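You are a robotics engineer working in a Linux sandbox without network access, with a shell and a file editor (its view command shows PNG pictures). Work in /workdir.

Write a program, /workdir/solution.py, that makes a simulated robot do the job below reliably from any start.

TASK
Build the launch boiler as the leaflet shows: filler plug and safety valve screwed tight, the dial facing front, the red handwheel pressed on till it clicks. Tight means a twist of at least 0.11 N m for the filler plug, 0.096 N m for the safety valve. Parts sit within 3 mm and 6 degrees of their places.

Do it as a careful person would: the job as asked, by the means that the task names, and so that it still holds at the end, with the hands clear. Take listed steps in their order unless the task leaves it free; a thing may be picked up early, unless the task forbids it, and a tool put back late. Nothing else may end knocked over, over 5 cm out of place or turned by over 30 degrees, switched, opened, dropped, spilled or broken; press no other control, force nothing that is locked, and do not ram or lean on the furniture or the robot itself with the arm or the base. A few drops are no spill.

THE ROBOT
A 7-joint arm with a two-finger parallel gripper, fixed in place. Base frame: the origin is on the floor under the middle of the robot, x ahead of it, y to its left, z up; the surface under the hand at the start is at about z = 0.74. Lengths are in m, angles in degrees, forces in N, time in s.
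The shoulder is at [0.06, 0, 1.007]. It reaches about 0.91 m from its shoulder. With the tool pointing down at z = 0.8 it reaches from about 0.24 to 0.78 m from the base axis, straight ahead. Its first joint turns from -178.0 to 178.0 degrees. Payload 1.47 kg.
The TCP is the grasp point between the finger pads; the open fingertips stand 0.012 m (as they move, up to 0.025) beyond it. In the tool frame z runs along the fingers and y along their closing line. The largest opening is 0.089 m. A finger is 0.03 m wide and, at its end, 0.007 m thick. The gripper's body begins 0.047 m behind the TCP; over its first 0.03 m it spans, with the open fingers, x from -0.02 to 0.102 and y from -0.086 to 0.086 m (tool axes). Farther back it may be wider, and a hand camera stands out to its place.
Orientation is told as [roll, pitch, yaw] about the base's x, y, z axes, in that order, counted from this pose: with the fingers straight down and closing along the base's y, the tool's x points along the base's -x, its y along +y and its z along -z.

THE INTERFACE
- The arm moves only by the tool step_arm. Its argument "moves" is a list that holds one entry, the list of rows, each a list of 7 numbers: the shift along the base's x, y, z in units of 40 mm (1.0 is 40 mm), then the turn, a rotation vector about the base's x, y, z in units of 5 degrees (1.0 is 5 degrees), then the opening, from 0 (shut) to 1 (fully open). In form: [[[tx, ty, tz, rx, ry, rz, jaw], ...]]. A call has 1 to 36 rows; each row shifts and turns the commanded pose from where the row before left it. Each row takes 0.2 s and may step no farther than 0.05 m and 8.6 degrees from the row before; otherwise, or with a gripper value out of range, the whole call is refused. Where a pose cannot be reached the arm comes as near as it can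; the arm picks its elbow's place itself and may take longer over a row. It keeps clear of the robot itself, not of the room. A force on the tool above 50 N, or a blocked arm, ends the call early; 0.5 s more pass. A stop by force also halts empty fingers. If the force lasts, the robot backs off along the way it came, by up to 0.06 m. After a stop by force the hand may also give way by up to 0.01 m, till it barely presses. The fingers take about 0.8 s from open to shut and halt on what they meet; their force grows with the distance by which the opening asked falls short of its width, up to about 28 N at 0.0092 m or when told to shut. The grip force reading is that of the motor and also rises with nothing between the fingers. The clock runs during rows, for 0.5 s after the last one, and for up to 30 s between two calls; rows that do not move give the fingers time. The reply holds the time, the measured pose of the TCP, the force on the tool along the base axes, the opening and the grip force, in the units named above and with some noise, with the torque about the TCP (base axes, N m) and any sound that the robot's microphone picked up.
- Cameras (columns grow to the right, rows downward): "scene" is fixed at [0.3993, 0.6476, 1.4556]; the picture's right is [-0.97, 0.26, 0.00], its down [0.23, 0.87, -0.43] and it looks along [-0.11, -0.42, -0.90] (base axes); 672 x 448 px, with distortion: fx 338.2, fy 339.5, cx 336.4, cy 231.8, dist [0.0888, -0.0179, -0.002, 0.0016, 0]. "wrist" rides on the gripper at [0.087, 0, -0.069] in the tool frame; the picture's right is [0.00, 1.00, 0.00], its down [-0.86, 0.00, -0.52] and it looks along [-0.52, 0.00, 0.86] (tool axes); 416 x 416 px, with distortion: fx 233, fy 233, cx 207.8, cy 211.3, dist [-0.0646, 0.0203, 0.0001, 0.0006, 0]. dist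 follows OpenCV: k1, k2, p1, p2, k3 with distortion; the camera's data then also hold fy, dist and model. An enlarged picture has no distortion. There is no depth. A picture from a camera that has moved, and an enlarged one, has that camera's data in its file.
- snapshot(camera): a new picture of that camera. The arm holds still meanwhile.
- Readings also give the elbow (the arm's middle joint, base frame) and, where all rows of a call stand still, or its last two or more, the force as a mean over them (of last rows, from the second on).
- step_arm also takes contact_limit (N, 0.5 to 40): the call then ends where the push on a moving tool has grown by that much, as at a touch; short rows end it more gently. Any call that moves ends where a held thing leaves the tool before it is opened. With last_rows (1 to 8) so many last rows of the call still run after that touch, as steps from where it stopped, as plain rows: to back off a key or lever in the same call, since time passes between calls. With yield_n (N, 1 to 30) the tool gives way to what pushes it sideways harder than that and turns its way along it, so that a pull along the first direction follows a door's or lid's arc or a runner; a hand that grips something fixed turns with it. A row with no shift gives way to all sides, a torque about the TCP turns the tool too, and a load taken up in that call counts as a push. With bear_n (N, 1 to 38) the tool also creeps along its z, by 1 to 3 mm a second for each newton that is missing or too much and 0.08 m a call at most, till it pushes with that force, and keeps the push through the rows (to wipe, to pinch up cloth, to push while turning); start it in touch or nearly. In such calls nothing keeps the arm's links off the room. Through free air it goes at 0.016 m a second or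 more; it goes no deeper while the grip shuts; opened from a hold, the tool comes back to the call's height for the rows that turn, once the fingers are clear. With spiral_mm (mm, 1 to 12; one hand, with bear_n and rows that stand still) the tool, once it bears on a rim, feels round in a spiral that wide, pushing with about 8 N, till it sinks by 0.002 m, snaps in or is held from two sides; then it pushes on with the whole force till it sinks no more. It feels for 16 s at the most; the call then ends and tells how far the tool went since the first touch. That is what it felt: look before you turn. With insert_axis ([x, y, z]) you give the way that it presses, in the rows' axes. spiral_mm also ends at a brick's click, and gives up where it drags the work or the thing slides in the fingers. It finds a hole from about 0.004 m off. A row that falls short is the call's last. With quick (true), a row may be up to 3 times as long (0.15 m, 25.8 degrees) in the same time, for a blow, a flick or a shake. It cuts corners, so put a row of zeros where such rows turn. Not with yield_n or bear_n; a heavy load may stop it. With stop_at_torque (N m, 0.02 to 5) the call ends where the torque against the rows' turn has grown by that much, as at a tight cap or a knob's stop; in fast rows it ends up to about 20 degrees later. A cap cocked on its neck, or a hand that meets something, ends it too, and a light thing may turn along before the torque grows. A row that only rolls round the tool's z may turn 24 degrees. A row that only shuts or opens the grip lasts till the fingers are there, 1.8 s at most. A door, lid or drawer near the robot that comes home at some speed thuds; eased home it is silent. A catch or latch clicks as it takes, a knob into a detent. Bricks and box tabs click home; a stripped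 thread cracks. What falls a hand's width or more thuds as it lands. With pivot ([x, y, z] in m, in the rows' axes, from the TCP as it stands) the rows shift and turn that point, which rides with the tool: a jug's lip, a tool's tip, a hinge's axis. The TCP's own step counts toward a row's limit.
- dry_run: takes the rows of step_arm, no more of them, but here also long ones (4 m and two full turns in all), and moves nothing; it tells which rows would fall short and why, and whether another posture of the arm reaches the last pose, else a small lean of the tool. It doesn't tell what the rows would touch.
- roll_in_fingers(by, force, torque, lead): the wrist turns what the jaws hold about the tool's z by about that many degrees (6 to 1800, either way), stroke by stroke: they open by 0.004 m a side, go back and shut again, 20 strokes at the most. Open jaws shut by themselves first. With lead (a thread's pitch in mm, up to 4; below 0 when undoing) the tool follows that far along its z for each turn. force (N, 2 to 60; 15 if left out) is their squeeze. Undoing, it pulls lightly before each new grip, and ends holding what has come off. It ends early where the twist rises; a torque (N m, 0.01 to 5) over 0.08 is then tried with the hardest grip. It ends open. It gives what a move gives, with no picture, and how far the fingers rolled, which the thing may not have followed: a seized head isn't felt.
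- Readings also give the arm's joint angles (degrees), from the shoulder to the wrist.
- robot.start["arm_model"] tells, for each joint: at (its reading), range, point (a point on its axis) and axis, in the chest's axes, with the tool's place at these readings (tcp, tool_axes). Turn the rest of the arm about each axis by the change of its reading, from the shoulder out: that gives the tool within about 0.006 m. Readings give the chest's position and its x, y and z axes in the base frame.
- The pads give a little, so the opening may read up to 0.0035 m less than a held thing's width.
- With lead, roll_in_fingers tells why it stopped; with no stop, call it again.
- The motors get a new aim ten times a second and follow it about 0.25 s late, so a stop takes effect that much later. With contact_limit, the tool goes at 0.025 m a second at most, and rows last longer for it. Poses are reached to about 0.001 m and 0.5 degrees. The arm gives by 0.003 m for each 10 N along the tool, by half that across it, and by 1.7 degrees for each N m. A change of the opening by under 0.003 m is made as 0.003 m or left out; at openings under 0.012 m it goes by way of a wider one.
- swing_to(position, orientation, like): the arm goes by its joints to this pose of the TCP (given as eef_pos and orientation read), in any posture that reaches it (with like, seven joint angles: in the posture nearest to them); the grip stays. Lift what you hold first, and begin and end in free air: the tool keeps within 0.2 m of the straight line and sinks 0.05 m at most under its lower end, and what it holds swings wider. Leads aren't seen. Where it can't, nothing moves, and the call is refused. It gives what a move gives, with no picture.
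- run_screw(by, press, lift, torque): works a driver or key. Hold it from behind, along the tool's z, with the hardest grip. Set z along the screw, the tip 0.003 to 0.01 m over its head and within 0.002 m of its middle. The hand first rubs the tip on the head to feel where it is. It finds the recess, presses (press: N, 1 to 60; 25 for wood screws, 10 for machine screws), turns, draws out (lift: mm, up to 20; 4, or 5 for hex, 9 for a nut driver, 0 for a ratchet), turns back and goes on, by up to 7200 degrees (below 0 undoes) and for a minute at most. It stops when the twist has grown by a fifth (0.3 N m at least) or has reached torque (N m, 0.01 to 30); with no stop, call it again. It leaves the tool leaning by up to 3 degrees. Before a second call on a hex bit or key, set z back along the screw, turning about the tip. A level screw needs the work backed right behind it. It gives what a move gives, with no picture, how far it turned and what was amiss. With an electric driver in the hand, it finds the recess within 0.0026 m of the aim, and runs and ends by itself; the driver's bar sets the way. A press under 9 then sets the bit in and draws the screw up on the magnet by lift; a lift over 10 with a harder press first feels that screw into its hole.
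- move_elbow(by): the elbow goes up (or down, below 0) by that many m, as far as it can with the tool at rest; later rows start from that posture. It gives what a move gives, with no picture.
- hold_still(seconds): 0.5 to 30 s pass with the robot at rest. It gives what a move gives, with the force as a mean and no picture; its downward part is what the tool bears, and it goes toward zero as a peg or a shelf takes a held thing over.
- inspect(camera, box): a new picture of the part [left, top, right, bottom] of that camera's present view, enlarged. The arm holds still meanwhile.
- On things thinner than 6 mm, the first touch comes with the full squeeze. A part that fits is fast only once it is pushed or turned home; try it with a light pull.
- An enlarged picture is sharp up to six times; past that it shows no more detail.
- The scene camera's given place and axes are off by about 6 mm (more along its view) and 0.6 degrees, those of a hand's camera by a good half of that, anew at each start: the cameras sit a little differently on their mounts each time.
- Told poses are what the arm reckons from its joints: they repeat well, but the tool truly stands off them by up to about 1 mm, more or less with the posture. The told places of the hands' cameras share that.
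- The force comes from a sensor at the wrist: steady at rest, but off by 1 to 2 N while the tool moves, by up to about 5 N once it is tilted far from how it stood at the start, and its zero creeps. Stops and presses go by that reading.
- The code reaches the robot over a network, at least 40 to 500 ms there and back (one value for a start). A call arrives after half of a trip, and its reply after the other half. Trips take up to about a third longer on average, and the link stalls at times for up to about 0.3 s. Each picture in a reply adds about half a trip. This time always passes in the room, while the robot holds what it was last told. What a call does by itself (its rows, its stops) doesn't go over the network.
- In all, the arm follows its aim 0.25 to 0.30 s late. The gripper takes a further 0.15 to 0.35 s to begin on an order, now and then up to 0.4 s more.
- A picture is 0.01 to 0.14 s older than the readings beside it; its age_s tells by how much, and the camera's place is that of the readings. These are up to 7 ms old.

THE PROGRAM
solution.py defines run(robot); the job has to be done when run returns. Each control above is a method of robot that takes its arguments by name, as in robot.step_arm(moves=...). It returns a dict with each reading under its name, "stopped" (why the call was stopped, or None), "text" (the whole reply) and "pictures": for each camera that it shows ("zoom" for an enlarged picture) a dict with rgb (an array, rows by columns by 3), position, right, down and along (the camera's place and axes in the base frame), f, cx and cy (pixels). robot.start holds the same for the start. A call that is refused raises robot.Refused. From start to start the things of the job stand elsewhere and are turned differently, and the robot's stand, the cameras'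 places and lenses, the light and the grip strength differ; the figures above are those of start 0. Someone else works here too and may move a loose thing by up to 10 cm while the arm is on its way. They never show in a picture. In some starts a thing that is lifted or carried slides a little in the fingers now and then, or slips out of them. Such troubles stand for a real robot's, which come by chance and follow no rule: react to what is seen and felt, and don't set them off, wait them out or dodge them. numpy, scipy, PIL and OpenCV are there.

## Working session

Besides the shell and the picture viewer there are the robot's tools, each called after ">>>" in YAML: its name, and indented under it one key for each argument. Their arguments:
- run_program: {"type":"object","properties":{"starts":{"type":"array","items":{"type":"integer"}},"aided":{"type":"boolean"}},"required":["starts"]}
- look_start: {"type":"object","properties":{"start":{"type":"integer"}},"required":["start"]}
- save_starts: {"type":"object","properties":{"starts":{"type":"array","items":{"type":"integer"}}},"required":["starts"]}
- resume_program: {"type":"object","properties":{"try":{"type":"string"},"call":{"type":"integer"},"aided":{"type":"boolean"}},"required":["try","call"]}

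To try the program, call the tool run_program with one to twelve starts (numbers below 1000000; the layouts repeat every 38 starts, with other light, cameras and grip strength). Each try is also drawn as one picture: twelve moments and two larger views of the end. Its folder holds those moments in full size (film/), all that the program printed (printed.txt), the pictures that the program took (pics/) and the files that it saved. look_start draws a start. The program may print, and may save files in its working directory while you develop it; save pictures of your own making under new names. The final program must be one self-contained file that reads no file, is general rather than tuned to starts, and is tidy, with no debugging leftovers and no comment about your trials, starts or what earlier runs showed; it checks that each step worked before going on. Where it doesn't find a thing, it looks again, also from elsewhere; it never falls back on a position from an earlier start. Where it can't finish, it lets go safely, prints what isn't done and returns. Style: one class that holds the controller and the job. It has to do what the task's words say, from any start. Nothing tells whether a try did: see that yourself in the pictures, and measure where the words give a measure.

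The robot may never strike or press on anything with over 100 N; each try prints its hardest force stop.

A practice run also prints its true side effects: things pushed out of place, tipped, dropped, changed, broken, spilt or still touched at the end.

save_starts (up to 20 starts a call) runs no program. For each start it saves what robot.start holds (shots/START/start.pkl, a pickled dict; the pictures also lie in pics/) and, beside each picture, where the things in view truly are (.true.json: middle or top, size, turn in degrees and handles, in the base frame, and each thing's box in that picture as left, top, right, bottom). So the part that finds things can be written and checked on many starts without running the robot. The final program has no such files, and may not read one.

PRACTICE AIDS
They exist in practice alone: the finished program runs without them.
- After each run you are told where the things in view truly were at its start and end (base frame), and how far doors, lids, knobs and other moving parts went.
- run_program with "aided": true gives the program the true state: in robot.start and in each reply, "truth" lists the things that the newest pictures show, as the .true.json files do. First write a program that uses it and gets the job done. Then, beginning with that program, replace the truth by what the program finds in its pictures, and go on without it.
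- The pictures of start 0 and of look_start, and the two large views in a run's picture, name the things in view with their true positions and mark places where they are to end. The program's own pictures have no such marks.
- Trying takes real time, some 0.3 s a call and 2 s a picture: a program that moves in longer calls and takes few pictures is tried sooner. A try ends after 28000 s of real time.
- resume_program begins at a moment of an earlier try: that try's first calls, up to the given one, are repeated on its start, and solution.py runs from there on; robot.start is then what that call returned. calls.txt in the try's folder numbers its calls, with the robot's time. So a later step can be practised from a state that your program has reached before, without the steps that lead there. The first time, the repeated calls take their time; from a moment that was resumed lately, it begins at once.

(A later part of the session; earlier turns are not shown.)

```bash
cd /workdir && cat src/35_finding.py src/37_search.py
```

```text
# ------------------------------------------------------------------ finding things

def top_view(view, frame, xs, ys, image, mask):
    """An image of the view laid onto the plane z = 0 of the frame, and where the mask leaves it in sight."""
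    grid = np.stack([*np.meshgrid(xs, ys), np.zeros((len(ys), len(xs)))], -1)
    pixels = project(view, moved(frame, grid))
    return sample(image, pixels), (moved(inverse(view.T) @ frame, grid)[..., 2] > 1) & (sample(mask, pixels) > 0.99)


def uncovered(view, solids, margin):
    """A mask of where the picture shows none of the (shape, pose) pairs; flat ground doesn't count."""
    mask = np.pad(view.filled[1:-1, 1:-1], 1) * np.uint8(255)
    for shape, T in solids:
        for face in project(view, moved(T, shape.faces[~np.isin(shape.paints, ('wood', 'grey'))])):
            cv2.fillConvexPoly(mask, face.clip(-20000, 20000).astype(np.int32), 0)
    return cv2.erode(mask, np.ones((2 * margin + 1,) * 2, np.uint8))


def open_pixels(view):
    """A mask of where the picture is not covered by the hand."""
    if view.open is None:
        view.open = uncovered(view, view.blockers[:1], 5)
    return view.open


def tints(view, wood):
    """How much lighter, redder and yellower than the board each pixel is."""
    return np.moveaxis(view.tones / np.float32(PACKING[view.tones.dtype]) - wood, -1, 0)


def board_guess(view, near, span, yaws, step):
    """The pose near the given one at which the bright, warm board with the dark bedplate on it stands out best."""
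    xs, ys = np.arange(-370, 455, step), np.arange(-245, 150, step)
    pattern = np.zeros((len(ys), len(xs)), np.float32)
    for shape, value in ((SHAPES['board'], 1), (SHAPES['bedplate'], -0.5)):
        pattern[np.ix_((ys > shape.low[1]) & (ys < shape.high[1]), (xs > shape.low[0]) & (xs < shape.high[0]))] = value
    best = (-np.inf, None)
    for yaw in yaws:
        frame = near @ turn(Z, yaw)
        tones, seen = top_view(view, frame, *(np.arange(v[0] - span, v[-1] + span, step) for v in (xs, ys)),
                               view.tones, open_pixels(view))
        tones = tones - np.median(tones[seen], axis=0)
        wood = (np.tanh((tones[..., 1] - 0.05) / 0.1) + tones[..., 0]) * seen
        score = cv2.matchTemplate(wood.astype(np.float32), pattern - pattern.mean(), cv2.TM_CCORR)
        row, column = np.unravel_index(score.argmax(), score.shape)
        if score.max() > best[0]:
            best = (score.max(), frame @ shift(column * step - span, row * step - span))
    return best[1]


def leaflet_guess(views, board, wood):
    """The pose of the leaflet, which leans back behind the board: where its white rim borders on something else."""
    rim = [(x, 5) for x in np.linspace(-205, 205, 14)] + [(s * 205, z) for s in (1, -1) for z in np.linspace(20, 150, 6)]
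    beyond = [(x, -7) for x in np.linspace(-205, 205, 14)] + [(s * 218, z) for s in (1, -1) for z in np.linspace(20, 150, 6)]
    lean = turn(X, -30)
    spots = moved(lean, np.insert(np.array(rim + beyond), 1, 0, axis=1))
    places = moved(board, [(x, y, -BOARD_THICKNESS) for x in range(-300, 400, 8) for y in range(120, 380, 6)])
    papers = []
    for view in views:
        light, red, yellow = tints(view, wood)
        paper = expit((-0.1 - yellow) / 0.03) * expit((red + 0.29) / 0.03) * expit((light + 0.7) / 0.1)
        papers.append(np.dstack([packed(paper), open_pixels(view)]))
    best = (-np.inf, None)
    for yaw in np.arange(-40, 41, 2.5):
        R = (board @ turn(Z, yaw))[:3, :3]
        score = 0
        for view, paper in zip(views, papers):
            values = sample(paper, project(view, places[:, None] + spots @ R.T))
            inside, outside = np.split(values, 2, axis=1)
            score = score + ((inside[..., 0] - outside[..., 0]) * inside[..., 1] * outside[..., 1]).sum(1)
        if score.max() > best[0]:
            best = (score.max(), pose(places[score.argmax()], R) @ lean)
    return best[1]


def sphere(count):
    k = np.arange(count) + 0.5
    z, a = 1 - 2 * k / count, k * np.pi * (3 - 5 ** 0.5)
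    return np.c_[np.sqrt(1 - z * z) * np.cos(a), np.sqrt(1 - z * z) * np.sin(a), z]


SIGHTS = sphere(300)
PAINTS = ('brass', 'copper', 'black', 'white', 'red', 'steel')


@lru_cache(None)
def attitudes(kind):
    """The turns in which a loose part is looked for."""
    if not KINDS[kind].round:
        on_edges = [turn(axis, a)[:3, :3] @ up for axis, up in ((X, Z), (Y, Z), (Z, X)) for a in range(0, 360, 15)]
        ups = [*np.unique(np.round(on_edges, 6), axis=0), *(up for up in sphere(70) if min(abs(up)) > 0.16)]
        yaws = range(0, 360, 15) if kind == 'dial' else range(0, 360 if kind == 'barrel' else 180, 9)
        return np.array([(turn(Z, yaw) @ swing(up, Z))[:3, :3] for up in ups for yaw in yaws])
    level = [turn(Z, a)[:3, 0] for a in range(0, 360, 10)]
    return np.array([swing(Z, axis)[:3, :3] for axis in (Z, -Z, *level, *sphere(170))])


@lru_cache(None)
def template(kind, sight):
    """Edge points, their tangents, skin points and their paints, as a part shows them from one side."""
    shape = SHAPES[kind]
    eye = shape.middle + 400 * SIGHTS[sight]
    points, tangents = visible_edges(shape, eye)
    facing = np.flatnonzero(shape.skin_normals @ SIGHTS[sight] > 0.35)
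    facing = facing[np.linspace(0, len(facing) - 1, 120).astype(int)]
    facing = facing[~hidden(shape, eye, shape.skin[facing])]
    facing = facing[np.linspace(0, len(facing) - 1, 30).astype(int)]
    some = np.linspace(0, len(points) - 1, 70).astype(int)
    return (points[some] - shape.middle, tangents[some], shape.skin[facing] - shape.middle,
            np.array([PAINTS.index(paint) for paint in shape.skin_paints[facing]]))


def patch_about(view, centre, half=110, scale=0.8):
    """A cut-out that faces the centre: the strength of its edges in eight directions, and its paints."""
    sight = unit(view.T[:3, 3] - centre)
    right = unit(np.cross(sight, view.T[:3, 1]))
    axes = np.array([right, np.cross(right, sight)])
    steps = np.arange(-half, half + 1) * scale
    pixels = project(view, centre + np.stack(np.meshgrid(steps, steps), -1) @ axes)
    tones, seen = sample(view.tones, pixels), sample(open_pixels(view), pixels)
    gx, gy = (cv2.Sobel(tones, -1, *order, scale=0.25) for order in ((1, 0), (0, 1)))
    a, b = (gx * gx - gy * gy).sum(2), 2 * (gx * gy).sum(2)
    strength = np.hypot(a, b) ** 0.5
    merit = seen * strength ** 2 / (strength ** 2 + 0.1 ** 2) * (strength > 0.6 * cv2.dilate(strength, np.ones((3, 3))))
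    normal = np.arctan2(b, a)
    edges = [merit * np.maximum(0, -np.cos(normal - k * np.pi / 4)) ** 2 for k in range(8)]
    return SimpleNamespace(sight=sight, axes=axes / scale, half=half, scale=scale, edges=np.array(edges, np.float32),
                           paints=sample(view.paints, pixels).transpose(2, 0, 1) * seen)


def search(kind, centre, lifts, patches, count):
    """The best few poses of a part near the centre, with its lowest point at one of the given heights."""
    shape, turns = SHAPES[kind], attitudes(kind)
    step = max(1.6, shape.reach / 11)
    grid = np.arange(-6, 7) * step
    shifts = np.array([(x, y, z - centre[2]) for x in grid for y in grid for z in lifts if np.hypot(x, y) < 6.3 * step])
    stand = -((shape.cloud[::3] - shape.middle) @ turns[:, 2].T).min(0)
    total, weights = 0, np.float32([1 / 70] * 70 + [0.5 / 30] * 30)
    for patch in patches:
        size, blur = 2 * patch.half + 1, 2 * round(0.4 * step / patch.scale) + 1
        maps = np.array([cv2.blur(cv2.dilate(e, np.ones((blur, blur))), (blur, blur)) for e in patch.edges] + list(patch.paints))
        seen = [template(kind, sight) for sight in ((patch.sight @ turns) @ SIGHTS.T).argmax(1)]
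        points, tangents, skin, paints = (np.array(one) for one in zip(*seen))
        flat = np.einsum('ij,njk->nki', patch.axes, turns)
        along = tangents @ flat
        layers = np.c_[np.rint(np.arctan2(along[..., 1], along[..., 0]) * 8 / np.pi).astype(int) % 8, 8 + paints]
        pixels = np.concatenate([points, skin], 1) @ flat + stand[:, None, None] * patch.axes[:, 2] + patch.half
        index = layers * size * size + np.rint(pixels).astype(int) @ (1, size)
        offsets = np.rint(shifts @ patch.axes.T).astype(int) @ (1, size)
        maps = packed(maps)
        total = total + np.array([weights @ maps.take(row[:, None] + offsets, mode='clip') for row in index])
    found, best = [], total.max(1)
    for _ in range(count):
        n = best.argmax()
        middle = centre + shifts[total[n].argmax()] + Z * stand[n]
        found.append((best[n] / 255 / len(patches), pose(middle, turns[n]) @ pose(-shape.middle)))
        alike = turns[:, :, 2] @ turns[n][:, 2] > 0.88
        if not KINDS[kind].round:
            alike &= turns[:, :, 0] @ turns[n][:, 0] > 0.88
        best[alike] = 0
    return found


def wood_tone(views, board):
    """The board's colour, against which all other colours are judged."""
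    spots = moved(board, [(x, y, 0) for x in range(-320, 410, 8) for y in range(-195, 105, 8)])
    tones = np.vstack([sample(view.tones, project(view, spots[in_sight(view, spots)])[None])[0] for view in views])
    return np.median(tones[tones[:, 0] > np.median(tones[:, 0]) - 0.15], axis=0)


def paint_maps(view, wood):
    """How much each pixel looks like each of the PAINTS."""
    light, red, yellow = tints(view, wood)
    not_green, scarlet = expit((red + 0.32) / 0.03), expit((red - 2 * yellow - 0.8) / 0.1)
    return np.dstack([packed(expit((yellow - 0.15) / 0.04) * expit((yellow + 0.15 - red) / 0.05)),
                      packed(expit((red - 0.25) / 0.05) * expit((red - yellow - 0.08) / 0.05) * (1 - scarlet)),
                      packed(expit((-0.68 - light) / 0.08) * expit((0.02 - yellow) / 0.04) * not_green),
                      packed(expit((-0.13 - yellow) / 0.035) * expit((light + 0.12) / 0.08) * not_green),
                      packed(scarlet), packed(np.full_like(light, 0.6))])


def paint_layers(views, frame, xs, ys):
    """At a few heights over the frame, how well the views agree on each paint."""
    layers = {}
    for height in (-5, 7, 19):
        total, count = 0, 0
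        for view in views:
            shares, seen = top_view(view, frame @ shift(z=height), xs, ys, view.paints, view.open)
            eye = moved(inverse(frame), view.T[:3, 3])
            weight = np.float32(seen * view.f ** 2 / ((xs - eye[0]) ** 2 + (ys[:, None] - eye[1]) ** 2 + eye[2] ** 2))[..., None]
            total, count = total + weight * np.log(shares + 0.08), count + weight
        layers[height] = np.exp((total - 0.75) / (count + 0.3)) - 0.08
    return layers


def blobs(layers, xs, ys, kind):
    """The places, best first, at which a patch of the part's paint and size stands out."""
    size = max(3.5, SHAPES[kind].reach / 4) / (xs[1] - xs[0])
    planes = [layer[..., PAINTS.index(KINDS[kind].paint)] for layer in layers.values()]
    peaks = np.array([cv2.GaussianBlur(p, (0, 0), size) - 0.8 * cv2.GaussianBlur(p, (0, 0), 2 * size + 7) for p in planes])
    best = peaks.max(0)
    rows, columns = np.nonzero((best > 0.02) & (best >= cv2.dilate(best, np.ones((9, 9)))))
    return np.c_[xs[columns], ys[rows], np.array(list(layers))[peaks.argmax(0)[rows, columns]]][np.argsort(-best[rows, columns])]


def paint_match(shape, T, view):
    """How well the model's paints agree with the picture, and how much of them lies just outside its outline."""
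    eye = moved(inverse(T), view.T[:3, 3])
    front = np.flatnonzero(np.einsum('ij,ij->i', shape.normals, shape.faces[:, 0] - eye) < 0)
    front = front[np.argsort(-np.linalg.norm(shape.faces[front].mean(1) - eye, axis=1))]
    scale = np.linalg.norm(eye - shape.middle) / view.f / 0.5
    corners = project(view, moved(T, shape.faces[front])) * scale
    low = corners.min((0, 1)) - 12
    labels = np.full(np.ceil(corners.max((0, 1)) + 12 - low).astype(int)[::-1], 255, np.uint8)
    for face, paint in zip(np.rint(corners - low).astype(np.int32), shape.paints[front]):
        cv2.fillConvexPoly(labels, face, PAINTS.index(paint))
    pixels = (np.stack(np.meshgrid(*map(np.arange, labels.shape[::-1])), -1) + low) / scale
    paints, seen = sample(view.paints, pixels), sample(open_pixels(view), pixels) > 0.9
    away = cv2.distanceTransform((labels == 255).astype(np.uint8), cv2.DIST_L2, 3)
    inside, round_it = seen & (away == 0), seen & (away > 3) & (away < 9)
    if inside.sum() < 30 or round_it.sum() < 30:
        return None
    return paints[inside, labels[inside]].mean(), paints[round_it, np.bincount(labels[inside]).argmax()].mean()


def hole_match(shape, T, view):
    """A shield mirrors what is round it and is known by its holes: how well they show, and how well those of one upside down."""
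    on_rims = cKDTree(HOLES).query(shape.points)[0] < 5
    rims = SimpleNamespace(**{**vars(shape), 'rounds': [], 'points': shape.points[on_rims], 'tangents': shape.tangents[on_rims]})
    support, count = edge_support(rims, T, [view])
    if count < 40 or abs(unit(view.T[:3, 3] - moved(T, shape.middle)) @ T[:3, 1]) < 0.28:
        return None
    return support, 0.12 + edge_support(rims, T @ about(shape.middle, turn(Y, 180)), [view])[0]


def rate(kind, T, views):
    """How well a pose explains the views: the share of edges found, the paints, and the worth of it all."""
    shape = SHAPES[kind]
    support, count = edge_support(shape, T, views)
    match = hole_match if kind == 'shield' else paint_match
    matches = [m for m in (match(shape, T, view) for view in views) if m is not None]
    inside, outside = np.mean(matches, axis=0) if matches else (0, 0)
    worth = max(0, support - 0.3) * count / len(views) * (inside - outside + 0.1)
    return SimpleNamespace(kind=kind, T=T, views=views, support=support, inside=inside, outside=outside, worth=worth)


def has_its_paint(one, margin):
    """Whether a rated pose stands out by the part's paint."""
    return one.inside > max(0.35, one.outside + margin)


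def fitted(kind, T, views, *how, **options):
    """The rated result of a fit; the views themselves stay as they are."""
    views = [SimpleNamespace(**vars(view)) for view in views]
    return rate(kind, fit(SHAPES[kind], T, views, *how, **options), views)


def best_views(views, centre, count=3):
    corners = centre + np.array([(0, 0, 0), (20, 20, 10), (-20, 20, 10), (20, -20, 10), (-20, -20, 10)])
    clear = [view for view in views if in_sight(view, corners).sum() >= 4]
    return sorted(clear, key=lambda view: np.linalg.norm(view.T[:3, 3] - centre) / view.f)[:count]


def about_middle(kind, T, step):
    return T @ about(SHAPES[kind].middle, step)


def polished(kind, T, views, reaches=(3, 2, 1.2, 0.7)):
    """The best of the fits that start from the pose, from its mirror poses and from poses a little off."""
    shape = SHAPES[kind]
    along = np.eye(3)[(shape.high - shape.low).argmax()] * shape.reach / 7
    steps = [np.eye(4), turn(X, 180), pose(along), pose(-along), swing(Z, T[2, :3] * np.sign(T[2, 2] + 1e-6))]
    steps += {'valve': [turn(Z, a) for a in (15, 30, 45)], 'dial': [turn(Z, 180)],
              'shield': [shift(x, 0, 2) @ turn(X, 180) for x in (9, -9)],
              'barrel': [about(-shape.middle, turn(X, a)) for a in range(30, 360, 30)]}.get(kind, [])
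    fits = [fitted(kind, about_middle(kind, T, step), views, (4, *reaches), (8, 8, 8, 15, 15, 15)) for step in steps]
    return max(fits, key=lambda one: one.worth)


def specks(view, blur):
    """Pixels at which a small patch of edges stands out from smooth ground, but not on shields that are known."""
    tones = cv2.GaussianBlur(view.tones / np.float32(PACKING[view.tones.dtype]), (0, 0), max(0.3, blur / 8))
    strength = sum((cv2.Sobel(tones, -1, *order, scale=max(1, blur / 5) / 4) ** 2).sum(2) for order in ((1, 0), (0, 1)))
    edges = strength / (strength + 0.09 ** 2)
    peaks = cv2.GaussianBlur(edges, (0, 0), blur) - cv2.GaussianBlur(edges, (0, 0), 1.7 * blur)
    free = open_pixels(view) & uncovered(view, [solid for solid in view.blockers if solid[0] is SHAPES['shield']], 1)
    tops = peaks >= cv2.dilate(peaks, np.ones((2 * round(blur) + 1,) * 2))
    return np.argwhere(tops & (peaks > 0.02) & (free > 0))[:, ::-1].astype(float)


def zigzags(points, blur):
    """The longest runs, of five to nine of the points, that go zigzag in even steps."""
    if len(points) < 9:
        return []
    tree, found, parts = cKDTree(points), [], set()
    runs = np.array([(a, b, c) for a, *near in tree.query(points, 8)[1] for b in near for c in near if b != c])
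    area = abs(np.linalg.det(points[runs[:, 1:]] - points[runs[:, :1]]))
    runs = runs[(area > 8 * blur ** 2) & (area < 110 * blur ** 2)]
    for length in range(4, 10):
        gaps, nearest = tree.query(points[runs[:, -1]] + points[runs[:, -2]] - points[runs[:, -3]])
        runs = np.c_[runs, nearest][gaps < 1.1 * blur]
        found += [tuple(run) for run in runs if length > 4 and run[0] < run[-1]]
        parts |= {tuple(part) for run in runs for part in (run[1:], run[:-1]) if length > 7}
    return [points[list(run)] for run in found if run not in parts]


def shield_guesses(view, level):
    """Poses of a shield at about the level whose holes would lie on specks of the picture, likeliest first."""
    distance = min(600, np.linalg.norm(onto_level(view, view.size / 2, level) - view.T[:3, 3]))
    camera, guesses = np.array([[view.f, 0, view.centre[0]], [0, view.f, view.centre[1]], [0, 0, 1]]), []
    for blur in np.array([2.2, 3.0]) * view.f / distance:
        for run in zigzags(specks(view, blur), blur):
            for first in range(len(HOLES) - len(run) + 1):
                solved = cv2.solvePnPGeneric(HOLES[first:first + len(run)], run, camera, None, flags=cv2.SOLVEPNP_IPPE)
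                guesses += [(len(run) - 5 * error[0] / blur, view.T @ pose(place.ravel(), cv2.Rodrigues(rotation)[0]))
                            for rotation, place, error in zip(*solved[1:]) if error[0] < 0.5 * blur]
    return [T for _, T in sorted(guesses, key=lambda one: -one[0]) if -50 < moved(T, HOLES[4])[2] - level < 100]


def shield_sightings(views, board):
    """Rated poses of a shield anywhere in the views, best first."""
    rated = []
    for view in views:
        singles = [fitted('shield', T, [view], (5, 3, 2, 1.2, 0.7), (12, 12, 12, 20, 8, 8))
                   for T in shield_guesses(view, board[2, 3] + 15)[:20]]
        for one in sorted(singles, key=lambda one: -one.worth)[:2]:
            others = [other for other in best_views(views, moved(one.T, HOLES[4])) if other is not view]
            rated.append(fitted('shield', one.T, [view] + others, (3, 2, 1.2, 0.7)))
    return sorted(rated, key=lambda one: -one.worth)


def sightings(kind, places, views, board):
    """Rated poses of a part near the places, best first."""
    if kind == 'shield':
        return shield_sightings(views, board)
    rough = []
    for place in places:
        own = best_views(views, place)
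        if len(own) > 1:
            patches = [patch_about(view, place) for view in own]
            spot = moved(inverse(board), place)
            by_bedplate = np.maximum(SHAPES['bedplate'].low - spot, spot - SHAPES['bedplate'].high)[:2].max() < 25
            lifts = board[2, 3] + np.arange(-BOARD_THICKNESS, 29 if by_bedplate else 9, 4)
            found = search(kind, place, lifts, patches, 3 if len(places) > 1 else 8)
            rough += [(score + 0.3 * (rank == 0), T, own) for rank, (score, T) in enumerate(found)]
    rough.sort(key=lambda one: -one[0])
    rated = [fitted(kind, T, own, (5, 3, 2, 1.2, 0.7), (6, 6, 6, 12, 12, 12)) for _, T, own in rough[:28]]
    return sorted(rated, key=lambda one: -one.worth)


def overlap(shape, T, other, other_T):
    """The share of a shape's skin that lies in another's bounds."""
    p = moved(inverse(other_T) @ T, shape.skin)
    return ((p > other.low) & (p < other.high)).all(1).mean()


def find_parts(kinds, views, board, xs, ys, known):
    """Finds as many of the parts as the views show, the most telling ones first."""
    kinds, found = list(kinds), []
    for least in (0.5, 0.42):
        solids = known + [(SHAPES[one.kind], one.T) for one in found]
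        masked = [SimpleNamespace(**{**vars(view), 'open': uncovered(view, solids, 3) & open_pixels(view)}) for view in views]
        layers = paint_layers(masked, board, xs, ys)
        candidates = [one for kind in set(kinds)
                      for one in sightings(kind, moved(board, blobs(layers, xs, ys, kind)[:KINDS[kind].rivals]), views, board)]
        for one in sorted(candidates, key=lambda one: -one.worth):
            shape = SHAPES[one.kind]
            taken = [(SHAPES[other.kind], other.T) for other in found] + [solid for solid in known if solid[0] is shape]
            if one.kind in kinds and has_its_paint(one, 0.1) and not any(
                    max(overlap(shape, one.T, *other), overlap(*other, shape, one.T)) > 0.25 for other in taken):
                one = max(one, polished(one.kind, one.T, one.views), key=lambda one: one.worth)
                if one.support > least:
                    found.append(one)
                    kinds.remove(one.kind)
                    for view in views:
                        view.blockers.append((shape, one.T))
        if not kinds:
            break
    return found
```

```bash
cd /workdir && sed -n 1,380p src/50_control.py
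```

```text
# ------------------------------------------------------------------ the job

class Setback(Exception):
    """A step did not work out; the message says why."""


class BoilerBuilder:
    """Drives the arm and builds the boiler."""

    def __init__(self, robot):
        self.robot = robot
        self.arm = arm_model(robot.start)
        self.note(robot.start)
        self.opening = OPEN
        self.lens = np.eye(4)
        self.camera = robot.start['pictures']['wrist']
        self.mounts = [inverse(self.tool) @ make_view(self.camera, self.lens).told]
        self.mount = self.mounts[0]
        self.table = 740.0
        self.things = {}
        self.held = None
        self.clutter = np.zeros((0, 3))
        self.clicked = False
        self.shaken = False
        self.unloaded = np.zeros(3)
        self.destination = None
        self.dead_ends = []
        self.trail = []  # DEV

    # -------------------------------------------------------------- moving

    def note(self, reply):
        self.reply = reply
        self.tool = pose(np.array(reply['eef_pos']) * 1000,
                         Rotation.from_euler('xyz', reply['orientation'], degrees=True).as_matrix()) @ TOOL_DOWN
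        self.aim = self.tool
        self.joints = np.array(reply['joint angles'], float)
        self.width = reply['width'] * 1000
        self.force = np.array(reply['wrist_force'], float)
        return reply

    def rows_to(self, poses, start):
        rows = []
        for T in poses:
            rows.append([*((T[:3, 3] - start[:3, 3]) / 40).tolist(),
                         *(rotation_vector(T[:3, :3] @ start[:3, :3].T) / 5).tolist(), float(self.opening / OPEN)])
            start = T
        return rows

    def follow(self, poses, step=40.0, rest=1, **options):
        """Moves the tool through the poses; gives the reason if it was stopped on the way."""
        way = [self.aim]
        for T in poses:
            way += between(way[-1], T, step, min(8.0, step))
        way += way[-1:] * rest
        for first in range(0, len(way) - 1, 36):
            self.step(self.rows_to(way[first + 1:first + 37], way[first]), **options)
            if self.reply['stopped']:
                return self.reply['stopped']
            self.aim = way[min(first + 36, len(way) - 1)]
        return None

    def step(self, rows, **options):
        """One call of the arm; a load that has left the fingers meanwhile is a setback."""
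        try:
            self.note(self.robot.step_arm(moves=[rows], **options))
        except self.robot.Refused as refusal:
            raise Setback(f'the arm refused a move: {refusal}')
        if 'heard' in self.reply['text']: self.say('heard', self.reply['text'].partition('heard:')[2])  # DEV
        if self.reply['stopped']: self.say('stopped:', self.reply['stopped'], self.force)  # DEV
        self.clicked |= any(sound in self.reply['text'].partition('heard:')[2] for sound in ('snap', 'click'))
        if self.held is not None and (self.width < self.opening + 1.5 or 'left the tool' in (self.reply['stopped'] or '')):
            self.lose_load()

    def lose_load(self):
        part, self.held, self.shaken, self.destination = self.held, None, True, None
        part.last_seen, part.T = (self.tool @ part.grip)[:3, 3], None
        raise Setback(f'the {part.name} slipped out of the fingers')

    def settle_at(self, tool, within=0.3):
        """Steps to a pose close by until the readings agree with it."""
        for _ in range(4):
            if apart(tool, self.tool) <= within or self.follow([tool @ inverse(self.tool) @ self.aim], step=4, rest=2):
                break

    def feel_to(self, tool, step):
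        """Moves slowly to a pose close by; tells whether it got there without meeting anything."""
        return any(not self.follow([tool], step=step, contact_limit=limit) for limit in (4, 5))

    def set_opening(self, opening):
        self.opening = float(np.clip(opening, 0, OPEN))
        self.follow([self.aim], rest=3)

    def obstacles(self, *without):
        """Points on everything that stands on the table."""
        return np.vstack([self.clutter] + [moved(thing.T, thing.shape.cloud) for thing in self.things.values()
                                           if thing.T is not None and thing is not self.held
                                           and not any(thing is other for other in without)])

    def ground_gap(self, points, rim=1.0):
        """The least height of a set of points over the table, or over the board with a rim round it."""
        level = np.full(points.shape[:-1], self.table)
        if 'board' in self.things:
            board = self.things['board']
            p = moved(inverse(board.T), points)[..., :2]
            level[((p > board.shape.low[:2] - rim) & (p < board.shape.high[:2] + rim)).all(-1)] += BOARD_THICKNESS
        return (points[..., 2] - level).min(-1)

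    def room_at(self, tool, width, cloud):
        """The hand's clearance at a pose."""
        return min(hand_gaps(tool, width, cloud)[0], self.ground_gap(moved(tool, hand_corners(width))))

    def is_free(self, way, cloud, margin=8.0):
        """Whether hand, load and forearm keep clear along a way of (tool pose, joints)."""
        for tool, joints in way:
            if self.room_at(tool, round(self.width), cloud) < margin:
                return False
            if self.held is not None:
                T, shape = tool @ self.held.grip, self.held.shape
                p = moved(inverse(T), cloud)
                if (np.maximum(shape.low - p, p - shape.high).max(1) < margin).any() \
                        or self.ground_gap(moved(T, shape.cloud)) < margin:
                    return False
            if joints is not None and not self.forearm_is_clear(joints, cloud):
                return False
        return True

    def forearm_is_clear(self, joints, cloud):
        points = forward(self.arm, joints)[1]
        links = np.vstack([np.linspace(points[3], points[5], 8), points[6:]])
        high = cloud[cloud[:, 2] > links[:, 2].min() - 85]
        return links[:, 2].min() > self.table + 95 and not (np.linalg.norm(high[:, None] - links, axis=2) < 85).any()

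    def raised(self, tool, height, seed):
        """A reachable pose over the given one, drawn toward the robot if need be, and its joints."""
        inward = unit((self.arm.points[0] - tool[:3, 3]) * (1, 1, 0))
        for pull in (0, 20, 45, 80, 120):
            T = pose(Z * max(0, height - tool[2, 3]) + inward * pull) @ tool
            joints = joints_for(self.arm, T, seed)
            if joints is not None:
                return T, joints
        return None

    def routes(self, goal):
        """Clear ways to the goal: up as far as is needed, across as the joints turn, and down; or out and in along the fingers too."""
        if apart(goal, self.tool) < 15:
            yield [goal]
        end, cloud = joints_for(self.arm, goal), self.obstacles()
        near = np.linalg.norm((goal - self.tool)[:2, 3]) < 70
        for out, back in ((0, 0), (0, 50), (40, 0), (40, 50)) if end is not None else ():
            start, finish = self.tool @ shift(z=-out), goal @ shift(z=-back)
            for height in self.table + np.array([0, 90, 130, 170, 210, 250, 290, 340][0 if near else 2:]):
                first, last = self.raised(start, height, self.joints), self.raised(finish, height, end)
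                if first is None or last is None:
                    continue
                count = int(max(np.linalg.norm(last[0][:3, 3] - first[0][:3, 3]) / 15, abs(last[1] - first[1]).max() / 4)) + 1
                across = [(forward(self.arm, q)[0], q) for q in np.linspace(first[1], last[1], count + 1)[1:-1]]
                rise, descent = [start, first[0]][out == 0:], [last[0], finish, goal][::1 + (back == 0)]
                legs = along([self.tool] + rise)[1:] + along(descent)[:-1]
                if self.is_free(across[1:], cloud) and self.is_free([(T, None) for T in legs], cloud, 1.0):
                    yield rise + [T for T, _ in across[1::2]] + descent

    def can_follow(self, way):
        """Asks the arm whether it would get along the way, for it also keeps clear of itself."""
        way = way[::-1][::1 + len(way) // 37][::-1]
        try:
            return 'fall short' not in self.robot.dry_run(moves=[self.rows_to(way, self.aim)])['text']
        except self.robot.Refused:
            return False

    def come_to_rest(self):
        """In free air the pose asked for is the one that is read; presses and stops leave the two apart."""
        if apart(self.aim, self.tool) > 1.5:
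            self.follow([self.aim], rest=2)
            self.aim = self.tool

    def travel(self, goal, speed=40.0):
        """Takes the tool through free air to the goal."""
        self.destination = goal
        for attempt in range(3):
            self.come_to_rest()
            way = next(filter(self.can_follow, islice(self.routes(goal), 4)), None)
            stopped = self.follow(way, step=speed) if way else 'no clear way'
            if not stopped:
                if apart(self.aim, self.tool) > 1.5: self.say('off by', departure(self.aim, self.tool))  # DEV
                self.come_to_rest()
                if 1.5 < apart(goal, self.tool) < 25:
                    stopped = self.follow([goal], step=10)
            if not stopped and apart(goal, self.tool) < 4:
                return
            self.say('travel:', stopped, '%.1f' % apart(goal, self.tool), np.round(self.joints), np.round(joints_for(self.arm, goal) if way else 0))  # DEV
            if attempt < 2:
                self.reset_posture(goal)
        raise Setback(f'the arm did not get there: {stopped or "it fell short"}')

    def ill_luck(self, tool):
        """What it costs to go again near poses at which the present step has come to nothing."""
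        return 1.5 * sum(np.linalg.norm((T - tool)[:3, 3]) < 80 and np.linalg.norm(rotation_vector(inverse(T) @ tool)) < 20
                         for T in self.dead_ends)

    def rise(self):
        """Takes the hand gently out from between things, and high over the table."""
        outward, cloud = unit((self.tool[:3, 3] - self.arm.points[0]) * (1, 1, 0)), self.obstacles()
        starts = [self.tool @ shift(z=-30), shift(z=30) @ self.tool, pose(30 * Z + 30 * outward) @ self.tool]
        for start in sorted(starts, key=lambda T: -round(self.room_at(T, round(self.width), cloud) / 10)):
            high = self.raised(start, self.table + 320, self.joints)
            if high is not None and self.can_follow([start, high[0]]):
                if not self.follow([start], step=5, rest=0, contact_limit=10):
                    self.follow([high[0]], step=25)
                return

    def reset_posture(self, goal):
        """Rises, and swings by the joints to an elbow-up posture high over the goal."""
        self.rise()
        last = self.raised(goal, self.table + 340, None)
        if last is not None and self.tool[2, 3] > self.table + 220:
            T, joints = last
            orientation = Rotation.from_matrix((T @ TOOL_DOWN)[:3, :3]).as_euler('xyz', degrees=True)
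            try:
                self.note(self.robot.swing_to(position=(T[:3, 3] / 1000).tolist(), orientation=orientation.tolist(),
                                              like=joints.tolist()))
            except self.robot.Refused:
                pass

    # -------------------------------------------------------------- looking

    def look(self, points=None, detail=None):
        """A picture from the hand's camera, enlarged about the points; in several parts if `detail` (mm a pixel) needs it."""
        wrist = self.camera
        size = np.array(wrist['rgb'].shape[1::-1])
        low, high, side = np.zeros(2), size, size.min()
        if points is not None:
            p = moved(inverse(self.tool @ self.mount @ self.lens), points)
            rays = p[:, :2] / np.maximum(p[:, 2:], 1.0)
            square = np.minimum((rays ** 2).sum(1, keepdims=True), 2.0)
            pixels = rays * (1 + wrist['dist'][0] * square + wrist['dist'][1] * square ** 2) * wrist['f'] + (wrist['cx'], wrist['cy'])
            low, high = (pixels.min(0) - 4).clip(0, size), (pixels.max(0) + 4).clip(0, size)
            side = np.clip(min(max(high - low), detail * side * wrist['f'] / p[:, 2].mean() if detail else side), 70, side)
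        counts = np.maximum(1, np.ceil((high - low - 0.15 * side) / (side - 6))).astype(int)
        us, vs = (np.clip((low[k] + high[k] - side) / 2 + (np.arange(n) - (n - 1) / 2) * (side - 6), 0, size[k] - side)
                  for k, n in enumerate(counts))
        picture = stitched([self.robot.inspect(camera='wrist', box=[int(u), int(v), int(u) + int(side), int(v) + int(side)])
                            ['pictures']['zoom'] for v in vs for u in us])
        view = make_view(picture, self.lens)
        if len(self.mounts) < 30:
            self.mounts.append(inverse(self.tool) @ view.told)
            self.mount = pose(np.median([T[:3, 3] for T in self.mounts], axis=0),
                              Rotation.from_matrix([T[:3, :3] for T in self.mounts]).mean().as_matrix())
        self.tool = view.tool = view.told @ inverse(self.mount)
        view.width = self.width
        view.blockers = [(hand_model(round(self.width, 1)), view.tool)]
        self.keep(view, picture)  # DEV
        return view

    def viewpoint(self, target, azimuth, elevation, distance, above):
        """The tool pose from which the camera sees the target along the azimuth, so far above its picture's middle."""
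        slope = angle_between(self.mount[:3, 2], Z)
        R = turn(Z, azimuth) @ turn(Y, elevation - 90 + slope - above) @ TOOL_DOWN
        ray = (turn(Z, azimuth) @ turn(Y, elevation))[:3, 0]
        return pose(np.asarray(target) - ray * distance - R[:3, :3] @ self.mount[:3, 3]) @ R

    def go_to_viewpoint(self, target, azimuth, elevation, distance, above=6.0, subject=None):
        """Goes to the clear and comfortable viewpoint that comes nearest to the one asked for."""
        cloud, choices = self.obstacles(), []
        others = self.obstacles(subject) - target
        others = others[others[:, 2] > 0]
        for swerve in (0, 20, -20, 45, -45, 75, -75, 110, -110):
            for flatter in (0, 10, 20, -10, -20):
                for farther in (0, 50, 100):
                    tool = self.viewpoint(target, azimuth + swerve, elevation - flatter, distance + farther, above)
                    choices.append((abs(swerve) / 30 + abs(flatter) / 12 + farther / 50 + self.ill_luck(tool), tool))
        best = (np.inf, None)
        for cost, tool in sorted(choices, key=lambda choice: choice[0]):
            if subject is not None and cost < best[0]:
                ray = unit((tool @ self.mount)[:3, 3] - target)
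                aside = np.linalg.norm(np.cross(others[others @ ray > 10], ray), axis=1).min(initial=99)
                cost += max(0, 15 - aside) / 4
            if cost < best[0]:
                joints = joints_for(self.arm, tool)
                if cost + awkwardness(joints) < best[0] and self.is_free([(tool, joints)], cloud, 14):
                    best = (cost + awkwardness(joints), tool)
        if best[1] is None:
            raise Setback('no place to look from')
        self.travel(best[1])

    def add(self, name, kind, T):
        self.things[name] = SimpleNamespace(name=name, kind=kind, shape=SHAPES[kind], T=T, last_seen=None, host=None,
                                            done=False, tries=0, searches=0, doubts=0, tried_holds=Counter())
        return self.things[name]

    def board_views(self):
        """Pictures that may show the board: the fixed camera's, then the hand's from one place after another."""
        size = self.robot.start['pictures']['scene']['rgb'].shape[1::-1]
        yield make_view(self.robot.inspect(camera='scene', box=[0, 0, *size])['pictures']['zoom'], np.eye(4))
        for azimuth in (30, 0, 60, -30):
            tool = self.viewpoint(moved(turn(Z, azimuth), (480, 0, self.table)), azimuth + 90, 70, 520, 5)
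            self.reset_posture(tool)
            self.travel(tool)
            yield self.look()

    def find_bedplate(self):
        """Finds the board roughly, then the bedplate on it and how the camera sits on the hand."""
        for view in self.board_views():
            middle = onto_level(view, view.centre, self.table + BOARD_THICKNESS)
            board = board_guess(view, pose(middle), 420, range(0, 360, 3), 6.0)
            self.add('board', 'board', board)
            self.add('bedplate', 'bedplate', board @ shift(z=BOARD_THICKNESS))
            self.clutter = moved(board, UNSEEN)
            try:
                if self.calibrate():
                    return
            except Setback:
                pass
        raise Setback('the bedplate was not found')

    def calibrate(self):
        """Fits the camera's seat to views of the fingers and from all round the bedplate; tells whether they agree."""
        bedplate = self.things['bedplate']
        T, views, fingers = bedplate.T, [], []
        for azimuth, elevation in ((180, 80), (180, 48), (-90, 86), (0, 48), (0, 88), (-90, 64)):
            self.go_to_viewpoint(moved(T, (30, -5, 0)), heading(T[:3, 0]) + azimuth, elevation, 270 if views else 350)
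            views.append(self.look(moved(T, bedplate.shape.cloud * (1.1 if views else 1.4))))
            if len(views) == 1:
                T = board_guess(views[0], T, 50, range(-5, 6), 2.0)
            views.append(self.look(moved(T, [(x, y, 5) for x in (-80, 80) for y in (-45, 45)])))
        for opening in (30, OPEN):
            self.set_opening(opening)
            shape = hand_model(round(self.width, 1), 3)
            view = self.look(moved(self.tool, shape.cloud), 0.25)
            view.blockers = []
            fingers.append([shape, view.tool, [view], (1e-3,) * 6])
        every, tries = views + [finger[2][0] for finger in fingers], []
        for depth in range(-12, 13, 3):
            lens = fit_lens(fingers, every, shift(z=depth), (8, 4, 2.5, 1.5, 1, 0.7))
            tries.append((sum(edge_support(*finger[:3])[0] for finger in fingers), lens))
        things = [[bedplate.shape, T, views, (8, 8, 0.01, 0.01, 0.01, 3)]] + fingers
        lens = fit_lens(things, every, max(tries, key=lambda one: one[0])[1], (7, 5, 3))
        things[0][3] = (8, 8, 8, 0.01, 0.01, 3)
        lens = fit_lens(things, every, lens, (2.5, 1.5, 1, 0.7, 0.5))
        T = things[0][1]
        support = [edge_support(*thing[:3])[0] for thing in things]
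        print('lens', lens[:3, 3].round(1), rotation_vector(lens).round(2), T[:3, 3].round(1), np.round(support, 2))  # DEV
        if support[0] < 0.5 or min(support) < 0.35:
            return False
        self.lens, self.table = lens, T[2, 3] - 2 * BOARD_THICKNESS
        bedplate.T, self.things['board'].T = T, T @ shift(z=-BOARD_THICKNESS)
        return True

    def sweep(self, swerve=0):
        """Fine pictures of the board and the table round it, each spot from two or more sides, and wide ones."""
        board = self.things['board'].T
        views, wide_views = [], []
        for xs, azimuth in (((-270, 30, 330), 180), ((330, 30, -270), 0)):
            for x in xs:
                self.go_to_viewpoint(moved(board, (x, -30, 0)), heading(board[:3, 0]) + azimuth + swerve, 66, 430, 8)
                views.append(self.look(moved(board, [(x + dx, y, 0) for dx in (-175, 175) for y in (-245, 195)]), 0.62))
                wide_views.append(self.look())
        return views, wide_views

    def prepare(self, views, *subjects):
        """Copies of the views that have their paints and know what may stand in the way of the subjects."""
        blockers = [(thing.shape, self.tool @ thing.grip if thing is self.held else thing.T) for thing in self.things.values()
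                    if thing.T is not None and thing.kind not in ('board', 'bedplate', 'racks')
                    and not any(thing is subject for subject in subjects)]
        for view in views:
            if view.paints is None:
                view.paints = paint_maps(view, self.wood)
            open_pixels(view)
        return [SimpleNamespace(**{**vars(view), 'blockers': view.blockers[:1] + blockers}) for view in views]

    def steady(self, views):
        """Corrects each view's camera by the board and the bedplate."""
        for view in views:
            fit_lens([[self.things[name].shape, self.things[name].T, [view], (1e-3,) * 6] for name in ('board', 'bedplate')],
                     [view], self.lens, (4, 2.5, 1.5, 1), (0.7, 0.15))
        return views

    def survey(self):
        """Looks the table over and finds the leaflet and the parts."""
        board = self.things['board'].T
```

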